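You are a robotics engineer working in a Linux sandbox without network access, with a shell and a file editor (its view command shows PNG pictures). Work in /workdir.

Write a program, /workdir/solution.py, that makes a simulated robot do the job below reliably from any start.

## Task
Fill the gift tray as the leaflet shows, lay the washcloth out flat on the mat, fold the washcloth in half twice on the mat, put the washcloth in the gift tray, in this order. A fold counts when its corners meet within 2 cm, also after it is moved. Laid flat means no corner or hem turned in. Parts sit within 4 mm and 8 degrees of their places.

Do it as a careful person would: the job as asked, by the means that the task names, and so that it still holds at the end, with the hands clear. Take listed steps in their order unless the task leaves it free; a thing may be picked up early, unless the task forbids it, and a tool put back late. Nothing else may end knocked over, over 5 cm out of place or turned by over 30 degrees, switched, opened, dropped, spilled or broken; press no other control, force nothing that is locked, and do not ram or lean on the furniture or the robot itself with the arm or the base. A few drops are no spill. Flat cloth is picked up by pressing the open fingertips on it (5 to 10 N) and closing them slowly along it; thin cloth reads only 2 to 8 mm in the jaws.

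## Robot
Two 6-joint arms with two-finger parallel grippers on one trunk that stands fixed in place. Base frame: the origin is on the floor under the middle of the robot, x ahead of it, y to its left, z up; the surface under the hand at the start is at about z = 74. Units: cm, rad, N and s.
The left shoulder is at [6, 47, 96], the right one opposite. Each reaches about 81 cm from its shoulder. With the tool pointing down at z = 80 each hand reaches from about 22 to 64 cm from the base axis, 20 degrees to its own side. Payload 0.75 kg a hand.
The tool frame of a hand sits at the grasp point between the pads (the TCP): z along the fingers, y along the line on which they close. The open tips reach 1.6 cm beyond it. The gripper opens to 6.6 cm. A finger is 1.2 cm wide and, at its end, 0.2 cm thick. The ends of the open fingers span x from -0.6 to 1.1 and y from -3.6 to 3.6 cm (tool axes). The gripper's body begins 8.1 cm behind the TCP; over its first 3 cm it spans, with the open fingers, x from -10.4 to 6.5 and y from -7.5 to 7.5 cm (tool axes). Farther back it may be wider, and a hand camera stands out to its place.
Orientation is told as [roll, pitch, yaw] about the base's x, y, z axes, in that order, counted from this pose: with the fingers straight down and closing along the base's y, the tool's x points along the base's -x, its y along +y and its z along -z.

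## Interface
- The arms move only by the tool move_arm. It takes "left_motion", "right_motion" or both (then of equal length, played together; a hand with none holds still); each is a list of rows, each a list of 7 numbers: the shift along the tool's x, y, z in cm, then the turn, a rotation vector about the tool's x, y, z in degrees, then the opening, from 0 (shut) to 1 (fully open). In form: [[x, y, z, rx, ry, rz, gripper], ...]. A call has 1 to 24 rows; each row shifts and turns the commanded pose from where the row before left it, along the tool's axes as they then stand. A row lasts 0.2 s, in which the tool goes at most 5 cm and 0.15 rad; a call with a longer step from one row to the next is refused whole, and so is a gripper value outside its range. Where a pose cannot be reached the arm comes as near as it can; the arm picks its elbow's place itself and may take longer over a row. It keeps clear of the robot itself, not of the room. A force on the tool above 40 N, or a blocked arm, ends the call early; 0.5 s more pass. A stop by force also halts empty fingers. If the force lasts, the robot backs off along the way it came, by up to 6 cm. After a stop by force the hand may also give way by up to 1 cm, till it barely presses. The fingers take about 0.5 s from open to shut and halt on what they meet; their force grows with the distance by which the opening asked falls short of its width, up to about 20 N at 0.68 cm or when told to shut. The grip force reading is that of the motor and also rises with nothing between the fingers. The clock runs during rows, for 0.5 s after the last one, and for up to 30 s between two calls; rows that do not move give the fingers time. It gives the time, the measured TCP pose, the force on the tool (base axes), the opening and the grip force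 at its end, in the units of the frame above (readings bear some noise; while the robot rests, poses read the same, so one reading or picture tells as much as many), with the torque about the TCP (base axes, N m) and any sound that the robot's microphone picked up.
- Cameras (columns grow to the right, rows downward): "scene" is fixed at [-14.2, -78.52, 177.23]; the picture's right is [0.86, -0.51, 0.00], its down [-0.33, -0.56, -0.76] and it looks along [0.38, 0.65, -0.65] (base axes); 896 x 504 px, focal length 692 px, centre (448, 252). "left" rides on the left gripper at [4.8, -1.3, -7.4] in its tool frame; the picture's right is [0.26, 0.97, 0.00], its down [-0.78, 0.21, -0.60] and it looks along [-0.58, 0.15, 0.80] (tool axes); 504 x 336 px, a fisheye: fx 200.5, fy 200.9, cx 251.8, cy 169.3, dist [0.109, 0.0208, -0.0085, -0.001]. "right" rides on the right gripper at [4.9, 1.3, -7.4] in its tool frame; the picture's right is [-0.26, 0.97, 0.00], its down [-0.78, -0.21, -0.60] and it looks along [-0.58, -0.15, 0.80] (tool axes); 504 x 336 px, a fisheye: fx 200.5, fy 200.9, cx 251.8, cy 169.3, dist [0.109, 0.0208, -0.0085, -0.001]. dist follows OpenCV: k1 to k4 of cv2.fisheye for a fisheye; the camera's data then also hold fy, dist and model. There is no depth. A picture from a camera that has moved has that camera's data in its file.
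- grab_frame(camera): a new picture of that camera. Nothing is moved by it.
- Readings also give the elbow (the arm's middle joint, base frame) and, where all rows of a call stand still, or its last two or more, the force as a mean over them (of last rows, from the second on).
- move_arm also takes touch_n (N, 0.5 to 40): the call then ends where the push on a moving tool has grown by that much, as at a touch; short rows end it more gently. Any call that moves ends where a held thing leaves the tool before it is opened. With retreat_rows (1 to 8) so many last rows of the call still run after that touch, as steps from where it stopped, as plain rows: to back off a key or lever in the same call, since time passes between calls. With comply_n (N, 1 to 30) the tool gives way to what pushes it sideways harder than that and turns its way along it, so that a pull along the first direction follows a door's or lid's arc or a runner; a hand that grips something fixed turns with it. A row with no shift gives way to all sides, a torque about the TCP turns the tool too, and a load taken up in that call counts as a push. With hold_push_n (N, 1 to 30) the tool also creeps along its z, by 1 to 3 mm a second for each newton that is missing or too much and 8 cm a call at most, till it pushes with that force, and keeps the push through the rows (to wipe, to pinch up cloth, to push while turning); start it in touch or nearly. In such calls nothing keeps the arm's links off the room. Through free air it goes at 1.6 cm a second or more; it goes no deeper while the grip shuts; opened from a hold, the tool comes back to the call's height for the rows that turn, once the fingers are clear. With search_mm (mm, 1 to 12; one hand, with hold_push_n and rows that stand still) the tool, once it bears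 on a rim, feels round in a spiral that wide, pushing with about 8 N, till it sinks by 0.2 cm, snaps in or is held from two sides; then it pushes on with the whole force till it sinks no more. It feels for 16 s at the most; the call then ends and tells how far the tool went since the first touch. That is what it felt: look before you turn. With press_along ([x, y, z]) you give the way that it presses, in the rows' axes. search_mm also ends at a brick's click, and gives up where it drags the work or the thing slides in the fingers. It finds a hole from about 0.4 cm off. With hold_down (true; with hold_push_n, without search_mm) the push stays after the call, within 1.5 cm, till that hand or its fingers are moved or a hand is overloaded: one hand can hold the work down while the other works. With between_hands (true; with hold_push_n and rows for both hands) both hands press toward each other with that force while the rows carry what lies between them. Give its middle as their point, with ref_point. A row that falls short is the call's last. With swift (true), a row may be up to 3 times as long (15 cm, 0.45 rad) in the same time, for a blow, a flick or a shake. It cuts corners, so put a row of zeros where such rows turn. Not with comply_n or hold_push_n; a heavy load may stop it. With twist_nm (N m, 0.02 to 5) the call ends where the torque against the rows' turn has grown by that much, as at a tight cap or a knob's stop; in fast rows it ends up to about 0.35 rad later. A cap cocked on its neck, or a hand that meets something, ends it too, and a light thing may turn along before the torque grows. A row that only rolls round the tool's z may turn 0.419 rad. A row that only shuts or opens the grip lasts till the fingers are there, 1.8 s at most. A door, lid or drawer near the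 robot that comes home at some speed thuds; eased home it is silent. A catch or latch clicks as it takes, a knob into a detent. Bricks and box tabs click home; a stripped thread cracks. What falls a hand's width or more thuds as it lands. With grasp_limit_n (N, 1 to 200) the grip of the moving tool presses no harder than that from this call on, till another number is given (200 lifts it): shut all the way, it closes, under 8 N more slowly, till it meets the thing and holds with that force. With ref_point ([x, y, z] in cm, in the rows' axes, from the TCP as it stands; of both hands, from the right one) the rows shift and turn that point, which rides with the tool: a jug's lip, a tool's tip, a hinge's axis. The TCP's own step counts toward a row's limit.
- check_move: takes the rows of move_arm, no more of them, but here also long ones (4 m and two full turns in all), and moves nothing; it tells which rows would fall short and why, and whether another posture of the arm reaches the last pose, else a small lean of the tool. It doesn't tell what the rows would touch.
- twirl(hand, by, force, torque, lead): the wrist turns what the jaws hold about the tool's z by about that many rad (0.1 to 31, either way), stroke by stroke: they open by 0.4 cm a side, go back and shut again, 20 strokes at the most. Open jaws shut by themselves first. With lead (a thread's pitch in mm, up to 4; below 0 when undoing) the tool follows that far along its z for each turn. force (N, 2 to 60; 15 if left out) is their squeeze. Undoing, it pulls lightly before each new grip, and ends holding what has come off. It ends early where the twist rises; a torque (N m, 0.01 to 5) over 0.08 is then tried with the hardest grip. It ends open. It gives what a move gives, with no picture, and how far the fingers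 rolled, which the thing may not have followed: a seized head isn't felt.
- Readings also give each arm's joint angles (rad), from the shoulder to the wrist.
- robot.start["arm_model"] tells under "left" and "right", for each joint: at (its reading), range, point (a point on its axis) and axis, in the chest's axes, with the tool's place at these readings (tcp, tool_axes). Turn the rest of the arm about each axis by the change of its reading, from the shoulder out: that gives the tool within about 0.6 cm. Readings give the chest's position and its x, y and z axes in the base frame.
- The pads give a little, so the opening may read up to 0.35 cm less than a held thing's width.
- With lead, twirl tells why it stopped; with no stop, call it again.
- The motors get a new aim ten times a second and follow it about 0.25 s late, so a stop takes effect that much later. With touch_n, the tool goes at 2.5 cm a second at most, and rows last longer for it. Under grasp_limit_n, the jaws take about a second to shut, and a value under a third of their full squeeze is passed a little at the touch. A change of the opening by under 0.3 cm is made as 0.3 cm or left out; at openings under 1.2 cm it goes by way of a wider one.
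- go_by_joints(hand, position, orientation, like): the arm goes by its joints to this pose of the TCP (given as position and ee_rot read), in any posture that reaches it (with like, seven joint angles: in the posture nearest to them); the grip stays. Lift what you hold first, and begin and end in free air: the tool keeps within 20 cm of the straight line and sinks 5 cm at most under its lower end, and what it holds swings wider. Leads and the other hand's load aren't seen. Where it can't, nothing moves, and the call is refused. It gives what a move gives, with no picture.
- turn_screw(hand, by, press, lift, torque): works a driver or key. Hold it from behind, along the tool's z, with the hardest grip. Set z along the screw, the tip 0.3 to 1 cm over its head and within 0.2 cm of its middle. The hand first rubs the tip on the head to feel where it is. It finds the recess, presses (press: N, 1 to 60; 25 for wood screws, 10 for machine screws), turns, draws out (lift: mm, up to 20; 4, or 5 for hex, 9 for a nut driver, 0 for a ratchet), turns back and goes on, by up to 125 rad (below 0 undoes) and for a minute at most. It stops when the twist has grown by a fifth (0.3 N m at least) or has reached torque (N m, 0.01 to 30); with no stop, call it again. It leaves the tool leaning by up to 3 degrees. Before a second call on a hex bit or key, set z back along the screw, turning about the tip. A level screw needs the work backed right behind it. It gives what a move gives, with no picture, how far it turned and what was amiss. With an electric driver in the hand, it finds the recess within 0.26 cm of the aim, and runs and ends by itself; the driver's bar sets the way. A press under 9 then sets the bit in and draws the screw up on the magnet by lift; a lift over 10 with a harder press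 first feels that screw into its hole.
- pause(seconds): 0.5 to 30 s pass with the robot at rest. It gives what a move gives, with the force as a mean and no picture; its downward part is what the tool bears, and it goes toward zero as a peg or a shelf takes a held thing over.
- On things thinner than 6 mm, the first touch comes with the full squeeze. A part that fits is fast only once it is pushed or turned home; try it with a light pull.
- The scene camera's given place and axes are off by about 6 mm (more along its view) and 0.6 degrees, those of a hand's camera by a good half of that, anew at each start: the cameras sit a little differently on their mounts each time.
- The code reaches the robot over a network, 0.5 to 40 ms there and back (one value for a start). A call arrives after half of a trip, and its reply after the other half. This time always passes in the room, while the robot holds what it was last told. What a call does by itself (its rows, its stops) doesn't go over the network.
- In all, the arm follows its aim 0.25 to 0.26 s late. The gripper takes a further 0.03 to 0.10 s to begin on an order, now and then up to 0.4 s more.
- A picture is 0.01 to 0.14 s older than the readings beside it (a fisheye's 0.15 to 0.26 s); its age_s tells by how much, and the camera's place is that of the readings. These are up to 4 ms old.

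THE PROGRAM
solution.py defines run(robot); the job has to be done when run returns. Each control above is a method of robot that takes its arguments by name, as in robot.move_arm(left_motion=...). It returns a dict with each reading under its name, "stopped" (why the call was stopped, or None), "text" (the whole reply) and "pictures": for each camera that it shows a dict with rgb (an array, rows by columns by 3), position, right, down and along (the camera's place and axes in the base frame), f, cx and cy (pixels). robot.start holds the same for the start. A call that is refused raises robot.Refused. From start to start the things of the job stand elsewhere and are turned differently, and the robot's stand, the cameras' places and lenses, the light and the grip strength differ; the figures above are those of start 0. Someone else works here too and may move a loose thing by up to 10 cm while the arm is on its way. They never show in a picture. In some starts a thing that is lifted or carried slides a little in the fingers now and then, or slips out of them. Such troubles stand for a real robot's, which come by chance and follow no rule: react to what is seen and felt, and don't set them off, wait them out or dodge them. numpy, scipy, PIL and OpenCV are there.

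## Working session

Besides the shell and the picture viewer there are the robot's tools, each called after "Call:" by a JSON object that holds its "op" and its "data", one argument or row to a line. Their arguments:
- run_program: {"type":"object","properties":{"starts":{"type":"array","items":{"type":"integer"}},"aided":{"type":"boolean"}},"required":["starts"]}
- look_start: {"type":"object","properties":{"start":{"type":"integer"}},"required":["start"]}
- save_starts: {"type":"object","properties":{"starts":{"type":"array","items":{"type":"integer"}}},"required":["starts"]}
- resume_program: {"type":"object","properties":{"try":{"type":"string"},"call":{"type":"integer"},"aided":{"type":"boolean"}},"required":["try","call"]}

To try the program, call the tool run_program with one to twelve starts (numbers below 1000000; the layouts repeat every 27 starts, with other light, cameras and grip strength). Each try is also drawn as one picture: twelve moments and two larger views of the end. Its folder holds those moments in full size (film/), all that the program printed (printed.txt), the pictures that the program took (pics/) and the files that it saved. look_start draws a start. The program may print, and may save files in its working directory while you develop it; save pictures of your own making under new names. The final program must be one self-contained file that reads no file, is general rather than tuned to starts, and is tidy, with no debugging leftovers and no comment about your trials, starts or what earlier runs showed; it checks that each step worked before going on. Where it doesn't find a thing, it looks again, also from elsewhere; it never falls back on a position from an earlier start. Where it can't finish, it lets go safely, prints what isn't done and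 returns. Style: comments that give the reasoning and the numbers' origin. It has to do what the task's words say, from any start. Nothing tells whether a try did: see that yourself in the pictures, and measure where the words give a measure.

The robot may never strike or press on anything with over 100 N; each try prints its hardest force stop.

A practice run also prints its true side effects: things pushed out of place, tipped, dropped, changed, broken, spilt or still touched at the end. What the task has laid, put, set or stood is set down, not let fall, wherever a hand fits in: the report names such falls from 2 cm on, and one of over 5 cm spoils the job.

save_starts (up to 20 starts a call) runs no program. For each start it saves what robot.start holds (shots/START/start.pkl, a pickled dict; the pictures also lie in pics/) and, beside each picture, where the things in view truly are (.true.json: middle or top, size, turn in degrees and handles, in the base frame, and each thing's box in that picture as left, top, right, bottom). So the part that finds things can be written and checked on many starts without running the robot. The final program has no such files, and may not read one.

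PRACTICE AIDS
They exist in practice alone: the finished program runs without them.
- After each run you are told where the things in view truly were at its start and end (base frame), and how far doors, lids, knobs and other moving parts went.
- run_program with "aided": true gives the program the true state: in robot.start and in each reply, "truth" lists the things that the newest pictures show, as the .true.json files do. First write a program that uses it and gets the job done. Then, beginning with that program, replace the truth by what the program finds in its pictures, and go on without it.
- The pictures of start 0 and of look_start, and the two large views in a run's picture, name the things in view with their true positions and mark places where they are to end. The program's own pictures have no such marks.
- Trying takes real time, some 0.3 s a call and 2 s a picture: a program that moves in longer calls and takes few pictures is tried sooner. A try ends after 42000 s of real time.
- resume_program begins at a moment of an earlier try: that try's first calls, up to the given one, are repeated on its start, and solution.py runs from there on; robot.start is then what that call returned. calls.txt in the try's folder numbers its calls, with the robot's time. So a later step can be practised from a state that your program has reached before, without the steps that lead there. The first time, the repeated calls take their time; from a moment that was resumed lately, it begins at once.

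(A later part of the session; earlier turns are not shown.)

```bash
cd /workdir; cat src/a_core.py
```

```text
import copy
import itertools

import cv2
import numpy as np
from scipy.ndimage import gaussian_filter1d, minimum_filter1d
from scipy.optimize import least_squares
from scipy.spatial.distance import cdist

TABLE = 74.0      # height of the table top; all heights are calibrated to it
TIP = 1.6         # the fingertips reach this far beyond the TCP
TIPS = np.array([0.4, 0.0, TIP])   # the middle between their ends, in the tool frame
FULL_OPEN = 6.6   # widest opening of the jaws
UP = np.array([0.0, 0.0, 1.0])
DOWN_AXES = np.diag([-1.0, 1.0, -1.0])   # tool axes at roll = pitch = yaw = 0


class Trouble(Exception):
    """A step did not work; the text says which."""


class Lost(Trouble):
    """A move, a grasp or a placing failed in a way that is worth another try."""


# ---------------------------------------------------------------------------
# Poses (4 x 4 matrices, cm; angles named yaw or tilt are in degrees)
# ---------------------------------------------------------------------------

def rot(vector):
    return cv2.Rodrigues(np.array(vector, float))[0]


def rotvec(R):
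    axis = np.array([R[2, 1] - R[1, 2], R[0, 2] - R[2, 0], R[1, 0] - R[0, 1]]) / 2
    sin, cos = np.linalg.norm(axis), (np.trace(R) - 1) / 2
    if cos < -0.9:
        return cv2.Rodrigues(np.ascontiguousarray(R))[0].ravel()
    return axis * (np.arctan2(sin, cos) / sin if sin > 1e-12 else 1.0)


def pose(position=(0, 0, 0), R=None):
    M = np.eye(4)
    M[:3, 3] = position
    if R is not None:
        M[:3, :3] = R
    return M


def spin(yaw):
    return rot(UP * np.radians(yaw))


def upright(x, y, z, yaw):
    return pose((x, y, z), spin(yaw))


def yaw_of(M):
    return bearing(M[:2, 0])


def bearing(v):
    return np.degrees(np.arctan2(v[1], v[0]))


def heading(yaw):
    return spin(yaw)[:, 0]


def wrap(angle, period=360.0):
    return (angle + period / 2) % period - period / 2


def unit(v):
    return v / np.maximum(np.linalg.norm(v, axis=-1, keepdims=True), 1e-9)


def norm(v):
    return np.linalg.norm(v, axis=-1)


def inv(M):
    return pose(-M[:3, :3].T @ M[:3, 3], M[:3, :3].T)


def apply(M, points):
    return np.asarray(points, float) @ M[:3, :3].T + M[:3, 3]


def from_six(v):
    return pose(v[:3], rot(v[3:]))


def to_six(M):
    return np.r_[M[:3, 3], rotvec(M[:3, :3])]


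def shifted(M, by):
    return pose(M[:3, 3] + by, M[:3, :3])


def raised(M, height):
    return shifted(M, UP * height)


def orthonormal(R):
    u, _, vt = np.linalg.svd(R)
    return u @ vt


def camera_pose(picture):
    axes = np.c_[picture["right"], picture["down"], picture["along"]]
    return pose(picture["position"], orthonormal(axes))


# ---------------------------------------------------------------------------
# Arms
# ---------------------------------------------------------------------------

JOINTS = [0, 1, 3, 4, 5, 6]   # the third of the seven readings is a dummy
HAND_LENGTH = 20.0            # wrist centre to TCP, from the arm model
WRIST_REACH = 59.3            # upper arm 30.6 + forearm 30, less a bend of the elbow
ELBOW_LIMIT = 2.47            # the arm silently stays short of bends over about 2.53 rad
# Friction and gravity leave each joint this far from its aim (rad) after a move
# up (1) or down (-1) its range. They are first values; each arm refines them.
JOINT_LAG = {1: (-0.006, 0.002, 0.0, -0.005, -0.004, -0.008), -1: (0.006, 0.022, 0.02, 0.005, 0.006, 0.008)}
# The robot keeps these corners of the hand (fingers, rail, camera, back; tool
# axes) off its base plate. They and the limits come from check_move's answers.
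HAND_CORNERS = np.array([[x, side * y, z] for side in (1, -1) for x, y, z in (
    (1.5, 3.6, 1.6), (2.2, 4.9, -1.0), (-1.6, 4.9, -1.0), (3.3, 7.4, -4.2), (-3.4, 7.4, -4.2), (6.6, 1.5, -6.4),
    (-9.8, 2.0, -9.5))])
PLATE_FRONT, PLATE_TOP = 18.7, 84.5


class Arm:
    """Kinematics and state of one arm.

    The readings come from the motors and are off by constant joint offsets.
    `nominal` maps joints to the pose that the robot reports and is commanded
    in; `true` maps them to where the hand really is, once calibrated.
    """

    def __init__(self, name, start):
        model = start["arm_model"][name]
        chest = np.array(start["chest position"])
        self.name = name
        self.side = 1 if name == "left" else -1
        self.rest = np.array(model["at"])[JOINTS]
        self.range = np.array(model["range"])[JOINTS]
        self.points = np.array(model["point"])[JOINTS] + chest
        self.axes = unit(np.array(model["axis"])[JOINTS])
        self.home = pose(model["tcp"] + chest, orthonormal(np.array(model["tool_axes"]).T))
        self.shoulder = self.points[1]
        self.errors = np.zeros(18)   # joint offsets, camera mount, arm base
        self.lag = {way: np.array(lag) for way, lag in JOINT_LAG.items()}
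        self.opening, self.view = 1.0, None
        self.read(start)
        self.lose_aim()
        self.mounts = [to_six(inv(self.nominal(self.q)) @ camera_pose(start["pictures"][name]))]

    def read(self, reply):
        roll, pitch, yaw = reply[self.name + "_ee_rot"]
        R = rot([0, 0, yaw]) @ rot([0, pitch, 0]) @ rot([roll, 0, 0]) @ DOWN_AXES
        # The pose is told to 0.1 mm, the joints only to 1 mrad: refine them.
        joints = np.array(reply[self.name + "_joint angles"])[JOINTS]
        self.q = self.invert(pose(reply[self.name + "_position"], R), joints)
        self.force = np.array(reply[self.name + "_contact_force"])
        self.width = reply[self.name + "_gripper_width"]
        self.squeeze = reply[self.name + "_gripper_force"]

    def chain(self, q):
        """Tool pose and its Jacobian by the product of the joints' turns."""
        M, axes, points = np.eye(4), [], []
        for axis, point, angle in zip(self.axes, self.points, q - self.rest):
            axes.append(M[:3, :3] @ axis)
            points.append(apply(M, point))
            R = rot(axis * angle)
            M = M @ pose(point - R @ point, R)
        M = M @ self.home
        return M, np.vstack([np.cross(axes, M[:3, 3] - np.array(points)).T, np.array(axes).T])

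    def nominal(self, q):
        return self.chain(q)[0]

    def invert(self, target, q):
        """Damped Newton steps from q to the joints of a nominal pose."""
        scale = np.r_[1, 1, 1, [HAND_LENGTH] * 3]
        for _ in range(40):
            M, J = self.chain(q)
            miss = scale * np.r_[target[:3, 3] - M[:3, 3], rotvec(target[:3, :3] @ M[:3, :3].T)]
            if np.abs(miss).max() < 1e-3:
                break
            J = J * scale[:, None]
            step = np.linalg.solve(J.T @ J + 0.05 * np.eye(6), J.T @ miss)
            q = q + step / max(1.0, np.abs(step).max() / 0.4)
        return q

    def base(self, errors):
        return pose(self.shoulder) @ from_six(errors[12:]) @ pose(-self.shoulder)

    def true(self, q, errors=None):
        errors = self.errors if errors is None else errors
        return self.base(errors) @ self.nominal(q + errors[:6])

    def mount(self, errors=None):
        """True pose of the camera in the tool frame."""
        errors = self.errors if errors is None else errors
        return from_six(errors[6:12]) @ self.told_mount()

    def told_mount(self):
        return from_six(np.mean(self.mounts, axis=0))

    @property
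    def tool(self):
        return self.true(self.q)

    pose = tool

    def solve(self, target, reach=WRIST_REACH):
        """Joints (elbow up, wrist unflipped) for a true pose, or None."""
        target = inv(self.base(self.errors)) @ target
        wrist = target[:3, 3] - HAND_LENGTH * target[:3, 2] - self.shoulder
        if norm(wrist) > reach:
            return None
        azimuth = np.radians(bearing(wrist))
        q = np.array([azimuth * self.axes[0, 2], 0.3, 1.4, 0.0, 1.2, 0.0])
        sideways = self.nominal(q)[:3, :2].T @ target[:3, 0]
        q[5] = np.arctan2(sideways[1], sideways[0]) * np.sign(self.axes[5] @ self.home[:3, 2])
        q = self.invert(target, q)
        if norm(to_six(inv(self.nominal(q)) @ target)) > 0.02:
            return None
        q = q - self.errors[:6]
        q[5] = wrap(q[5], 2 * np.pi)
        inside = (q > self.range[:, 0] + 0.05) & (q < self.range[:, 1] - 0.05)
        # A nearly straight wrist would make the forearm spin: keep it bent.
        return q if inside.all() and q[4] > 0.15 and abs(q[3]) < 1.4 else None

    def meets_plate(self, M):
        x, y, z = apply(M, HAND_CORNERS).T
        # The arms' own feet stand on the plate and are taller.
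        wall = np.where(np.abs(np.abs(y) - abs(self.shoulder[1])) < 12, PLATE_TOP + 6, PLATE_TOP)
        return ((x < PLATE_FRONT) & (z < wall)).any()

    def can(self, *poses):
        """Whether the arm reaches all these poses with some room to spare."""
        for M in poses:
            q = None if self.meets_plate(M) else self.solve(M, WRIST_REACH - 0.5)
            if q is None or q[2] > ELBOW_LIMIT:
                return False
        return True

    def azimuth(self, point):
        return bearing(np.asarray(point)[:2] - self.shoulder[:2])

    def hand(self, point, yaw, tilt=0.0, lean=None, held=(0, 0, 0)):
        """Tool pose with its point `held` at a place: fingers down and the camera
        looking along yaw, then tilted so that the fingers point toward the
        direction lean (away from the shoulder, if none is given)."""
        lean = self.azimuth(point) if lean is None else lean
        R = rot(np.radians(tilt) * heading(lean - 90)) @ spin(yaw) @ DOWN_AXES
        return pose(np.array(point) - R @ held, R)

    def leaning(self, M, held=(0, 0, 0)):
        """A pose, tilted about a point of the tool as far as the arm needs to reach it."""
        point = apply(M, held)
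        for tilt in np.radians(np.arange(0, 70, 2)):
            R = rot(tilt * heading(self.azimuth(point) - 90)) @ M[:3, :3]
            if norm(point - R @ held - HAND_LENGTH * R[:, 2] - self.shoulder) < WRIST_REACH - 1.5:
                break
        return pose(point - R @ held, R)

    def reaching(self, point, yaw, tilt=0.0, held=(0, 0, 0)):
        return self.leaning(self.hand(point, yaw, tilt, None, held), held)

    def viewing(self, point, distance, yaw, tilt=0.0, ahead=8.0):
        """A pose from which the camera sees a point so many degrees ahead of the
        fingers' direction. The fingers leave -8 to 18 degrees free."""
        for more in range(int(tilt), 75, 3):
            M = self.hand(point, yaw, more)
            sight = rot([0, -np.radians(ahead), 0])[:, 2]
            M[:3, 3] = point - M[:3, :3] @ (distance * sight + self.mount()[:3, 3])
            if self.can(M):
                return M
        return None

    def lose_aim(self):
        """Rows count from the robot's aim, which is unknown at first and after a
        stop or a push. The next long free move shows it again."""
        self.aim, self.lost_aim = self.q - (self.lag[1] + self.lag[-1]) / 2, True

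    def aim_for(self, q, q_from):
        """The aim that friction turns into the joints q, coming from q_from."""
        ways = [q - q_from > 0.002, q - q_from < -0.002]
        return q - np.select(ways, [self.lag[1], self.lag[-1]], self.q - self.aim)

    def learn(self, turned):
        """After a free move, joints that slid show their lag, or else the aim."""
        slid = np.abs(turned) > 0.03
        surplus = (self.q - self.aim - np.where(turned > 0, self.lag[1], self.lag[-1])) * slid
        if self.lost_aim or np.abs(surplus).max() > 0.04:
            self.aim, self.lost_aim = self.aim + surplus, slid.sum() < 5
        else:
            for way in self.lag:
                self.lag[way] += 0.25 * surplus * (np.sign(turned) == way)


def eased(count):
    """Shares of a path after each of so many rows, slower at both ends."""
    middle = np.arange(count) + 0.5
    steps = np.minimum(1.0, np.minimum(middle, count - middle) / 1.5)
    return np.cumsum(steps) / steps.sum()


class Body:
    """Both arms: motion, grip and pictures."""

    def __init__(self, robot):
        self.robot = robot
        self.left, self.right = self.arms = [Arm(name, robot.start) for name in ("left", "right")]
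        self.moved = False
        self.table_colour = {}

    def call(self, control, **arguments):
        try:
            reply = getattr(self.robot, control)(**arguments)
        except self.robot.Refused as refusal:
            raise Trouble(f"{control} was refused: {refusal}") from None
        for arm in self.arms:
            arm.read(reply)
        self.moved = control != "pause"
        return reply

    def pause(self, seconds=0.5):
        self.call("pause", seconds=seconds)

    @staticmethod
    def line(arm, start, end, count):
        """Rows for a straight way of the TCP. The orientation follows the
        joints, so that the wrist turns the way that its range allows."""
        first, last = arm.nominal(start), arm.nominal(end)
        rows, before = [], first
        for share in eased(count):
            M = arm.nominal(start + share * (end - start))
            M[:3, 3] = first[:3, 3] + share * (last[:3, 3] - first[:3, 3])
            rows.append(to_six(inv(before) @ M))
            before = M
        return np.array(rows)

    def play(self, aims, speed=20.0, openings=None, **options):
        """Runs the arms together through their lists of aims; False if stopped."""
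        rows = {arm: [] for arm in aims}
        for leg in range(len(next(iter(aims.values())))):
            for count in itertools.count(1):
                lines = [self.line(arm, ([arm.aim] + way)[leg], way[leg], count) for arm, way in aims.items()]
                steps = np.vstack(lines)
                # A row lasts 0.2 s and may turn by 0.15 rad.
                if norm(steps[:, :3]).max() <= speed * 0.2 and norm(steps[:, 3:]).max() <= 0.145:
                    break
            for arm, steps in zip(aims, lines):
                rows[arm].extend(steps)
        for arm, way in aims.items():
            if openings and arm in openings:
                arm.opening = float(np.clip(openings[arm] / FULL_OPEN, 0, 1))
            rows[arm] = [[*map(float, row[:3]), *map(float, np.degrees(row[3:])), arm.opening]
                         for row in rows[arm]]
            arm.aim = way[-1]
        for first in range(0, len(rows[arm]), 24):
            motions = {arm.name + "_motion": rows[arm][first:first + 24] for arm in aims}
            reply = self.call("move_arm", **motions, **options)
            if reply["stopped"] or "out of reach" in reply["text"]:
                for arm in aims:
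                    arm.lose_aim()
                return False
        return True

    def move_both(self, paths, speed=20.0, openings=None, free=True, **options):
        """Moves hands through lists of true poses; False if stopped on the way.
        `free` says that nothing but a light load acts on the hands at the end."""
        aims, last_start = {}, {}
        for arm, path in paths.items():
            joints = [arm.solve(M, WRIST_REACH + 0.7) for M in path]
            if any(q is None for q in joints):
                raise Lost(f"the {arm.name} hand cannot reach {path[-1][:3, 3].round()}")
            aims[arm] = [arm.aim_for(q, before) for q, before in zip(joints, [arm.q] + joints)]
            last_start[arm] = ([arm.q] + joints)[-2]
        arrived = self.play(aims, speed, openings, **options)
        if arrived and free:
            for arm in paths:
                arm.learn(arm.q - last_start[arm])
        return arrived

    def move(self, arm, *path, speed=20.0, opening=None, **options):
        return self.move_both({arm: path}, speed, None if opening is None else {arm: opening}, **options)

    def creep(self, arm, target, point=(0, 0, 0), within=0.12, tries=3):
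        """Corrects a pose in free air till a point of the tool is where the target
        has it. Every move scatters by about 1 mm, so less is a matter of luck."""
        def miss():
            return norm((apply(arm.tool, point) - apply(target, point)) * (1, 1, 0.5))

        for _ in range(tries):
            if miss() < within:
                break
            self.move(arm, target, speed=5.0)
        return miss()

    def push(self, arm, force, rows, opening=None, **options):
        """Presses straight down with a force for so many rows; then, if an
        opening is given, the jaws go to it while the push lasts."""
        motion = [[0.0] * 6 + [arm.opening]] * rows
        if opening is not None:
            arm.opening = opening / FULL_OPEN
            motion += [[0.0] * 6 + [arm.opening]] * 2
        reply = self.call("move_arm", **{arm.name + "_motion": motion}, hold_push_n=force,
                          press_along=(-arm.tool[2, :3]).tolist(), **options)
        arm.lose_aim()
        return reply

    def grip(self, arms, opening, limit=200):
        """Sets the jaws of one or two hands; the second row lets them settle."""
        arms = arms if isinstance(arms, (list, tuple)) else [arms]
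        for arm in arms:
            arm.opening = float(np.clip(opening / FULL_OPEN, 0, 1))
        motions = {arm.name + "_motion": [[0.0] * 6 + [arm.opening]] * 2 for arm in arms}
        self.call("move_arm", **motions, grasp_limit_n=limit)

    def look(self, arm):
        """A picture from a hand, with the calibrated pose of its camera."""
        if self.moved:
            self.pause()   # pictures are 0.26 s old, and the arm trails by as much
        picture = self.robot.grab_frame(camera=arm.name)["pictures"][arm.name]
        told = camera_pose(picture)
        if len(arm.mounts) < 6:
            arm.mounts.append(to_six(inv(arm.nominal(arm.q)) @ told))
        arm.q = arm.invert(told @ inv(arm.told_mount()), arm.q)
        view = View(picture, arm.tool @ arm.mount(), arm)
        if arm.name not in self.table_colour:
            self.table_colour[arm.name] = view.find_table_colour()
        view.balance(self.table_colour[arm.name])
        arm.view = view
        return view
```

```bash
cd /workdir; cat src/g_outline.py src/h_spread.py
```

```text
# ---------------------------------------------------------------------------
# The cloth as seen from above
# ---------------------------------------------------------------------------

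CLOTH_SIDE = 29.7   # measured on the flat cloth
CELL = 0.2          # the size of a pixel on the table, seen from 40 cm


def cloth_hull(views, area):
    """Points that all pictures show as cloth: the room that it may take."""
    layers = []
    for z in TABLE + np.array([0.5, 2.0, 3.5, 5.0]):
        grid = level_grid(*area, 1.0, z)
        seen, cloth = (sum(view.at(image(view), grid) for view in views) for image in
                       (lambda view: view.clear, lambda view: view.mask("cloth")))
        layers.append(grid[(seen > 1.5) & (cloth > 0.7 * seen)])
    return np.vstack(layers)


class Tip:
    """A convex corner of the outline: its number on the outline, its place, the
    direction in which it points and its angles (degrees) at 2.5 and 6 cm from it."""

    def __init__(self, index, point, outward, angles):
        self.index, self.point, self.outward, self.angles = index, point, outward, angles
        # A true corner of the cloth is square at both distances.
        self.squareness = np.exp(-np.sum(((np.array(angles) - 90) / (28, 35)) ** 2))


class Outline:
    """The largest patch of a level plane that no picture shows as anything but cloth.
    A part that stands up hides ground from one side only, so two sides give its footprint."""

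    def __init__(self, views, area, z=MAT_TOP + 0.25):
        grid = level_grid(*area, CELL, z)
        shown = np.array([view.at(view.clear, grid) > 0.99 for view in views])
        cloth = np.where(shown, [view.at(view.mask("cloth"), grid) for view in views], 1.0).min(0)
        seen = shown.any(0)
        patch = cv2.morphologyEx(np.uint8((cloth > 0.5) & seen), cv2.MORPH_CLOSE, disc(2))
        patch = cv2.morphologyEx(patch, cv2.MORPH_OPEN, disc(1))
        contours = cv2.findContours(patch, cv2.RETR_EXTERNAL, cv2.CHAIN_APPROX_NONE)[0]
        contour = max(contours, key=cv2.contourArea, default=np.zeros((1, 1, 2), np.int32))
        self.area = cv2.contourArea(contour) * CELL ** 2
        columns, rows = contour[:, 0].T
        # Evenly spaced points, anticlockwise, and whether the pictures show what lies beyond each.
        points = gaussian_filter1d(grid[rows, columns], 1.2, axis=0, mode="wrap")
        lengths = np.cumsum(norm(points - np.roll(points, 1, axis=0)))
        marks = np.arange(0, lengths[-1] + 1e-9, CELL)
        self.points = np.array([np.interp(marks, lengths, axis) for axis in points.T]).T
        open_view = cv2.erode(np.uint8(seen), disc(2), borderValue=0)
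        self.real = np.interp(marks, lengths, open_view[rows, columns]) > 0.99
        self.middle = self.points.mean(0)

    def angles(self, distance):
        """The inner angle at each point, between the points so far before and after it."""
        before, after = (np.roll(self.points, int(way * distance / CELL), axis=0) - self.points for way in (1, -1))
        return np.degrees(np.arctan2(np.cross(after, before)[:, 2], (before * after).sum(1))) % 360, unit(unit(before) + unit(after))

    def tips(self):
        (near, inward), (far, _) = self.angles(2.5), self.angles(6.0)
        span = int(2.5 / CELL)
        sharpest = minimum_filter1d(near, 2 * span + 1, mode="wrap")
        whole = minimum_filter1d(self.real, 2 * span + 1, mode="wrap")
        return [Tip(k, self.points[k], -inward[k], (near[k], far[k]))
                for k in np.flatnonzero((near == sharpest) & (near < 140) & whole)]

    def hems(self):
        """Points every 8 cm along the outline, as tips that are not square at all."""
        along = unit(np.roll(self.points, -8, axis=0) - np.roll(self.points, 8, axis=0))
        return [Tip(k, self.points[k], np.cross(along[k], UP), (180, 180))
                for k in range(0, len(self.points), int(8 / CELL)) if self.real[k]]

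    def bulge(self, first, second):
        """How far the outline stands out, and in, from the straight line between two of
        its points, going anticlockwise from the first."""
        part = np.roll(self.points, -first, axis=0)[:(second - first) % len(self.points) + 1]
        beside = np.cross(part - part[0], unit(part[-1] - part[0]))[:, 2]
        return beside.max(), -beside.min()

    def box(self):
        """The corners of the four-sided figure whose sides fit the outline, anticlockwise,
        and the farthest that the outline strays from it."""
        corners = cv2.boxPoints(cv2.minAreaRect(np.float32(self.points[:, :2]))).astype(float)
        corners = corners[np.argsort([bearing(corner - corners.mean(0)) for corner in corners])]
        points = self.points[:, :2]
        for _ in range(3):
            along = unit(np.roll(corners, -1, axis=0) - corners)
            normals = np.c_[along[:, 1], -along[:, 0]]
            beside = points @ normals.T - (corners * normals).sum(1)
            lines = []
            for side in range(4):
                own = points[(beside.argmax(1) == side) & self.real]
                own = own if len(own) > 5 else corners[[side, (side + 1) % 4]]
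                dx, dy, x, y = cv2.fitLine(np.float32(own), cv2.DIST_HUBER, 0.3, 0.01, 0.01).ravel()
                lines.append(np.cross([x, y, 1.0], [x + dx, y + dy, 1.0]))
            crossings = np.cross(np.roll(lines, 1, axis=0), lines)
            corners = crossings[:, :2] / np.where(np.abs(crossings[:, 2:]) < 1e-6, 1e-6, crossings[:, 2:])
        stray = max(np.abs(beside.max(1)).max(), cdist(corners, points).min(1).max() - 0.4)
        return np.c_[corners, np.full(4, self.points[0, 2])], stray


# ---------------------------------------------------------------------------
# Laying the cloth out flat
# ---------------------------------------------------------------------------

CLOTH_LAYER = 0.25   # one layer, as the jaws read it
HOVER = 11.0         # from this height the camera sees 4 cm round the fingertips' aim
PRESS = 0.8          # the arm gives by 1 cm to 8 N, so an aim this deep presses with 6 N
PINCH = 4.0          # the opening before a pinch; it takes up about half as much cloth


def tips_of(M):
    return apply(M, TIPS)


def level(v):
    return np.asarray(v) * (1, 1, 0)


def hands_meet(left, right):
    """Whether two hands come within 2 cm, along the line between them."""
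    across = unit(level((left - right)[:3, 3]))
    return (apply(left, HAND_CORNERS) @ across).min() - (apply(right, HAND_CORNERS) @ across).max() < 2


class Pinch:
    """A way to pinch a tip: the hand's yaw and pose, and how far inside the tip it aims."""

    def __init__(self, tip, yaw, inset, tool, cost):
        self.tip, self.yaw, self.inset, self.tool, self.cost = tip, yaw, inset, tool, cost


class Spreader(Packer):
    """Cloth that hangs from two points has true corners lowest, and they come to lie
    free when it is laid down trailing. Hung from two neighbouring corners it is a flat
    sheet. So it is laid again and again, from the two tips that look most like these."""

    def cloth_centre(self):
        """Where the flat cloth is to lie: wholly on the mat, and else between the arms
        and 42 cm ahead, so that its near corners are clear of the robot's plate."""
        x, y = self.mat[:2, 3]
        return np.array([np.clip(42, x - 2.8, x + 2.4), np.clip(0, y - 3, y + 3), MAT_TOP])

    def clear_of_things(self, M, opening):
        return not self.clashes(M, hand_solids(opening, 0.8), self.obstacles())

    def go(self, paths, speed=25.0, **options):
        if not self.move_both(paths, speed, **options):
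            raise Lost("a hand was stopped on its way")

    # ---- looking

    def see_cloth(self):
        """Pictures of the cloth's last place, from more sides till all its outline is seen."""
        centre, views = np.r_[self.cloth_at[:2], MAT_TOP], []
        arms = [arm for arm in self.arms if arm.side * centre[1] > -22]
        for arm in self.arms:
            self.rise(arm)
            if arm not in arms:
                self.make_way(arm, pose(centre))
        for turn, ahead in ((90, 0), (0, -10), (0, 9)):
            poses = {arm: arm.viewing(centre + (ahead, 8 * arm.side * (len(arms) - 1), 0), 38, -arm.side * turn, 15, 7)
                     for arm in arms}
            poses = {arm: M for arm, M in poses.items() if M is not None}
            if poses:
                self.go({arm: [M] for arm, M in poses.items()}, openings={arm: FULL_OPEN for arm in poses})
                views += [self.look(arm) for arm in poses]
                outline = Outline(views, ((14, centre[1] - 32), (72, centre[1] + 32)))
                if len(views) > 1 and outline.real.all():
                    break
        return outline if views else None

    def find_cloth(self):
        """The cloth's outline. If it isn't where it was left, the whole table is searched."""
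        for turn in (0, 60, None):
            outline = self.see_cloth()
            # Even heaped or folded twice it covers some 200 square cm.
            if outline and outline.area > 100 and outline.real.mean() > 0.8:
                self.cloth_at = outline.middle
                return outline
            if turn is not None:
                self.cloth_at = Outline(self.survey(turn), self.area()).middle
        raise Trouble("the washcloth was not found")

    def on_mat(self, corners):
        return np.abs(apply(inv(self.mat), corners)[:, :2]).max() < MAT_HALF

    def lies_flat(self, outline):
        """A corner that is turned in strays from the square, and a hem shortens two sides."""
        corners, stray = outline.box()
        sides = norm(corners - np.roll(corners, 1, axis=0))
        say("flat?", sides, round(stray, 2), round(outline.area), corners[:, :2].ravel())
        return outline.real.mean() > 0.9 and stray < 0.9 and np.abs(sides - CLOTH_SIDE).max() < 1.2

    # ---- pinching

    def pinch_pose(self, arm, point, yaw, opening=PINCH):
        """The most upright pose with the fingertips on a point, or None. Both have to
        touch, so the hand may lean only about the line along which they close."""
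        for tilt in sorted(range(-42, 43, 6), key=abs):
            M = Grip(point + UP * 0.6 * abs(np.sin(np.radians(tilt))), yaw + 90, 0, opening, tilt).tool
            if arm.can(raised(M, -PRESS), self.above(arm, M)) and self.clear_of_things(M, opening):
                return M
        return None

    @staticmethod
    def above(arm, M):
        return arm.leaning(backed(M, HOVER))

    def inside_tip(self, tip, inset):
        point = tip.point - inset * tip.outward
        return np.r_[point[:2], self.floor(point) + CLOTH_LAYER]

    def pinches(self, arm, tip, deeper):
        """The ways in which a hand can pinch a tip, best first. Closing along the tip's
        direction, one finger stays outside and the other draws the tip up between them.
        Closing across it, both have to stand on the cloth."""
        found = []
        for turn in range(-180, 180, 30):
            across = abs(np.sin(np.radians(turn)))
            yaw, inset = bearing(tip.outward) + 90 + turn, 0.5 + 1.6 * across ** 2 + deeper
            M = self.pinch_pose(arm, self.inside_tip(tip, inset), yaw)
            if M is not None:
                yaw = arm.azimuth(tip.point) + wrap(yaw - arm.azimuth(tip.point))
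                found.append(Pinch(tip, yaw, inset, M, 0.5 * across ** 2 + lean_of(M) / 120))
        return sorted(found, key=lambda pinch: pinch.cost)

    def press_and_close(self, targets, depth=PRESS):
        """Presses open fingertips on the cloth and shuts them; returns where they came down."""
        self.go({arm: [backed(M, 1.6)] for arm, M in targets.items()}, 15)
        self.go({arm: [backed(M, 0.9)] for arm, M in targets.items()}, 5)
        self.go({arm: [raised(M, -depth)] for arm, M in targets.items()}, 4, free=False)
        places = {arm: tips_of(arm.tool) for arm in targets}
        forces = [arm.force.copy() for arm in targets]
        self.grip(list(targets), 0)
        say("pinch", *[f"{arm.name} off {places[arm] - tips_of(M)} F {f} w {arm.width} lean {lean_of(M):.0f}" for (arm, M), f in zip(targets.items(), forces)])
        return places

    def take_tip(self, arm, pinch):
        """From above a tip: sees where it now is, and pinches it."""
        middle = pinch.tip.point[:2]
        tips = Outline([self.look(arm)], (middle - 11, middle + 11)).tips()
        # The other hand's pinch draws the cloth along by 2 cm.
        tips = [tip for tip in tips if norm(tip.point - pinch.tip.point) < 4.5 and tip.outward @ pinch.tip.outward > 0.5]
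        if not tips:
            raise Lost("the cloth's tip is no longer where it was")
        tip = min(tips, key=lambda tip: norm(tip.point - pinch.tip.point))
        say("tip moved", (tip.point - pinch.tip.point)[:2], np.round(tip.angles))
        M = self.pinch_pose(arm, self.inside_tip(tip, pinch.inset), pinch.yaw)
        if M is None:
            raise Lost("the cloth's tip is out of reach")
        self.press_and_close({arm: M})
        if arm.width < CLOTH_LAYER / 2:
            self.misses += 1
            raise Lost(f"the {arm.name} hand missed the cloth")
        return tips_of(M)

    # ---- carrying

    @staticmethod
    def carrying(arm, point, yaw):
        return arm.reaching(point, yaw, 0, TIPS)

    def lay_paths(self, holds, end, way, length, run_up):
        """Paths that lay down cloth which hangs so long, with the hands ending round a point.
        `holds` gives each hand's offset and yaw. The run-up sweeps the lowest hem back; then the
        hands sink as fast as they advance, so that the cloth neither piles up nor slides far."""
        steps = ((-length - run_up, length + 3), (-length + 2, length - 2.2), (-3, 3.3), (0, 1.0))
        return {arm: [self.carrying(arm, end + offset + along * way + height * UP, yaw) for along, height in steps]
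                for arm, (offset, yaw) in holds.items()}

    def feasible(self, paths):
        return all(arm.can(*path) and all(self.clear_of_things(M, 3.0) for M in path[-2:]) for arm, path in paths.items())

    def release(self, arms, way=np.zeros(3)):
        """Opens the jaws and draws them off the way that the pinched part should fall."""
        self.grip(arms, 3.0)
        self.move_both({arm: [arm.leaning(shifted(arm.tool, way + height * UP), TIPS) for height in (2.5, 11)]
                        for arm in arms}, 12)

    def put_down(self):
        """After a mishap, lowers whatever cloth the hands hold before they let go."""
        arms = [arm for arm in self.arms if arm.opening == 0]
        holding = [arm for arm in arms if arm.width > CLOTH_LAYER / 2 and tips_of(arm.tool)[2] > MAT_TOP + 4]
        paths = {}
        for arm in holding:
            x, y = np.clip(tips_of(arm.tool)[:2], self.mat[:2, 3] - (8, 14), self.mat[:2, 3] + 14)
            paths[arm] = [self.carrying(arm, (x, y, MAT_TOP + 3), -arm.side * 45)]
        if paths:
            self.move_both(paths, 12)
        if arms:
            self.release(arms)

    # ---- laying it out with one hand

    def lane(self, arm):
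        """Paths for trailing the cloth from one corner, 40 cm long, across free ground
        where both hands can reach it and as near to its place on the mat as that allows."""
        points, choices = self.obstacles()[::5, :2], []
        goal = self.cloth_centre()
        for x, y, turn in itertools.product((38, 41), np.arange(-12, 13, 3), (15, 30, 45)):
            way = heading(-arm.side * (90 + turn))
            end = np.array([x, y, MAT_TOP]) + 19 * way
            # The cloth is narrow at the hand, and 12 cm to either side farther back.
            room = min(cdist([(end - back * way)[:2]], points).min() - width for back, width in ((0, 4), (15, 11), (27, 12), (39, 5)))
            choices.append((abs(y - goal[1] / 2) + turn / 10 + 3 * max(0.0, -room) + max(0.0, 31 - end[0]), len(choices), end, way))
        for _, _, end, way in sorted(choices):
            paths = self.lay_paths({arm: (0, -arm.side * 45)}, end, way, 37.5, 2)
            if self.feasible(paths):
                return paths, end, way
        raise Trouble("there is no room to lay the washcloth down")

    def lay_from_one(self, arm, pinch):
        paths, end, way = self.lane(arm)
        self.make_way(self.other(arm), pose((0, -arm.side * 30, 0)))
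        self.go({arm: [self.above(arm, pinch.tool)]}, openings={arm: PINCH})
        point = self.take_tip(arm, pinch)
        # Straight up at first, so that the cloth is not dragged over its neighbours.
        self.go({arm: [self.carrying(arm, point + UP * height, pinch.yaw) for height in (3, 24)]}, 15)
        self.cloth_at, self.held = end - 19 * way, [end]
        self.go(paths, 16)
        self.release([arm], way)

    # ---- laying it out with both hands

    def pair_score(self, outline, first, second):
        """How much two tips look like neighbouring corners that have not just been tried."""
        distance = norm(first.point - second.point)
        crooked = min(sum(outline.bulge(a.index, b.index)) for a, b in ((first, second), (second, first)))
        hem = np.exp(-((distance - 29) / 3) ** 2 - (crooked / 3.5) ** 2)
        tried = sum(any(norm(tip.point - point) < 6 for point in self.held) for tip in (first, second))
        return (first.squareness + second.squareness + hem - 0.08 * max(0.0, 25 - distance, distance - 31)
                - (0, 0.15, 1.5)[tried])

    def best_pair(self, outline, options):
        """Pinches for both hands, or None. The tips are to end side by side, and a hand that
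        turns against that swing would leave a twist in the cloth."""
        best, chosen = 0.0, None
        pairs = [(self.pair_score(outline, left, right), left, right) for left, right in itertools.permutations(outline.tips(), 2)
                 if 19 < norm(left.point - right.point) < 38 and (left.point - right.point)[1] > -6]
        for score, left, right in sorted(pairs, key=lambda pair: -pair[0]):
            swing = wrap(90 - bearing(left.point - right.point))
            if score <= best:
                break
            for pinches in itertools.product(options(self.left, left), options(self.right, right)):
                twists = sum(abs(pinch.yaw + swing + 90 * arm.side) > 90 for arm, pinch in zip(self.arms, pinches))
                value = score - sum(pinch.cost for pinch in pinches) / 2 - 0.25 * twists - abs(swing) / 400
                if value > best and not hands_meet(*(pinch.tool for pinch in pinches)):
                    best, chosen = value, pinches
        say("pair", round(best, 2), *[f"{p.tip.point[:2]} sq {p.tip.squareness:.2f} cost {p.cost:.2f}" for p in chosen or ()])
        return chosen

    def abreast(self, middle, span, swing=0.0, yaws=None):
        """Both hands side by side round a point, their line turned by so many degrees."""
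        return {arm: [self.carrying(arm, middle + arm.side * span / 2 * heading(90 + swing),
                                    yaws[arm] if yaws else -45 * arm.side)] for arm in self.arms}

    def span(self):
        return norm(tips_of(self.left.tool) - tips_of(self.right.tool))

    def stretch(self, middle, span):
        """Draws the hands apart till they fall short by 0.8 cm, which takes 3 N."""
        while span < 33 and self.span() > span - 0.8:
            span = max(span + 2.0, 23.0)
            self.go(self.abreast(middle, span), 8, free=False)
            say("stretch", round(span, 1), round(self.span(), 2), self.left.force, self.right.force, self.left.width, self.right.width)
        return self.span() - 0.2

    def lay_from_two(self, pinches):
        pinches, points = dict(zip(self.arms, pinches)), {}
        self.go({arm: [self.above(arm, pinch.tool)] for arm, pinch in pinches.items()}, openings={arm: PINCH for arm in pinches})
        for arm, pinch in pinches.items():
            points[arm] = self.take_tip(arm, pinch)
            # A little slack lets the other pinch draw the cloth its way.
            slack = 1.2 * unit(pinches[self.other(arm)].tip.point - points[arm])
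            self.go({arm: [self.carrying(arm, points[arm] + slack + 3 * UP, pinch.yaw)]}, 10)
        line = level(points[self.left] - points[self.right])
        centre, span, swing = self.cloth_centre(), norm(line) - 1.2, wrap(bearing(line) - 90)
        start, top = sum(points.values()) / 2, centre + (-17, 0, 34)
        halfway = self.abreast((start + top) / 2 + 4 * UP, span, swing / 2,
                               {arm: (pinch.yaw - 45 * arm.side) / 2 for arm, pinch in pinches.items()})
        self.go({arm: halfway[arm] + path for arm, path in self.abreast(top, min(span, 33)).items()}, 16)
        span = self.stretch(top, min(span, 33))
        way = np.array([1.0, 0.0, 0.0])
        holds = {arm: (arm.side * span / 2 * heading(90), -45 * arm.side) for arm in self.arms}
        # The pinches have taken up 2.4 cm of the cloth.
        length = CLOTH_SIDE - 2.4
        end = centre + (length - CLOTH_SIDE / 2) * way
        self.cloth_at, self.held = centre, [end + offset + 2 * way for offset, _ in holds.values()]
        self.go(self.lay_paths(holds, end, way, length, 2), 14, free=False)
        self.release(self.arms, way)

    def lay_again(self, outline, afresh):
        """Lays the cloth down anew: from two tips if there are two, or else from one.
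        `afresh` asks for one that is no corner, since cloth that hangs from there opens."""
        known = {}

        def options(arm, tip):
            if (arm, tip.index) not in known:
                known[arm, tip.index] = self.pinches(arm, tip, min(self.misses, 2))
            return known[arm, tip.index]

        pair = None if afresh else self.best_pair(outline, options)
        if pair:
            return self.lay_from_two(pair)
        tips = outline.tips() + outline.hems()
        for tip in sorted(tips, key=lambda tip: self.chance.uniform(0, 0.3 + self.misses) + tip.squareness * (1 if afresh else -1)):
            for arm in sorted(self.arms, key=lambda arm: -arm.side * tip.point[1]):
                if options(arm, tip):
                    say("one hand", arm.name, tip.point[:2], round(tip.squareness, 2))
                    return self.lay_from_one(arm, options(arm, tip)[0])
        raise Trouble("the washcloth lies out of reach")

    def spread(self, folded):
        """Returns the corners of the cloth, once it lies flat on the mat."""
        best, stalled = 0.0, 3 * folded
        for _ in range(30):
            outline = self.find_cloth()
            if self.lies_flat(outline):
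                corners = outline.box()[0]
                if self.on_mat(corners) and self.first_fold(corners):
                    return corners
            best, stalled = (outline.area, 0) if outline.area > best + 30 and best else (best or outline.area, stalled + 1)
            try:
                self.lay_again(outline, stalled > 3)
                self.misses = 0
                if stalled > 3:
                    best, stalled = 0.0, 0
            except Lost as reason:
                say("LOST", reason)
                self.put_down()
        raise Trouble("the washcloth could not be laid out flat")
```

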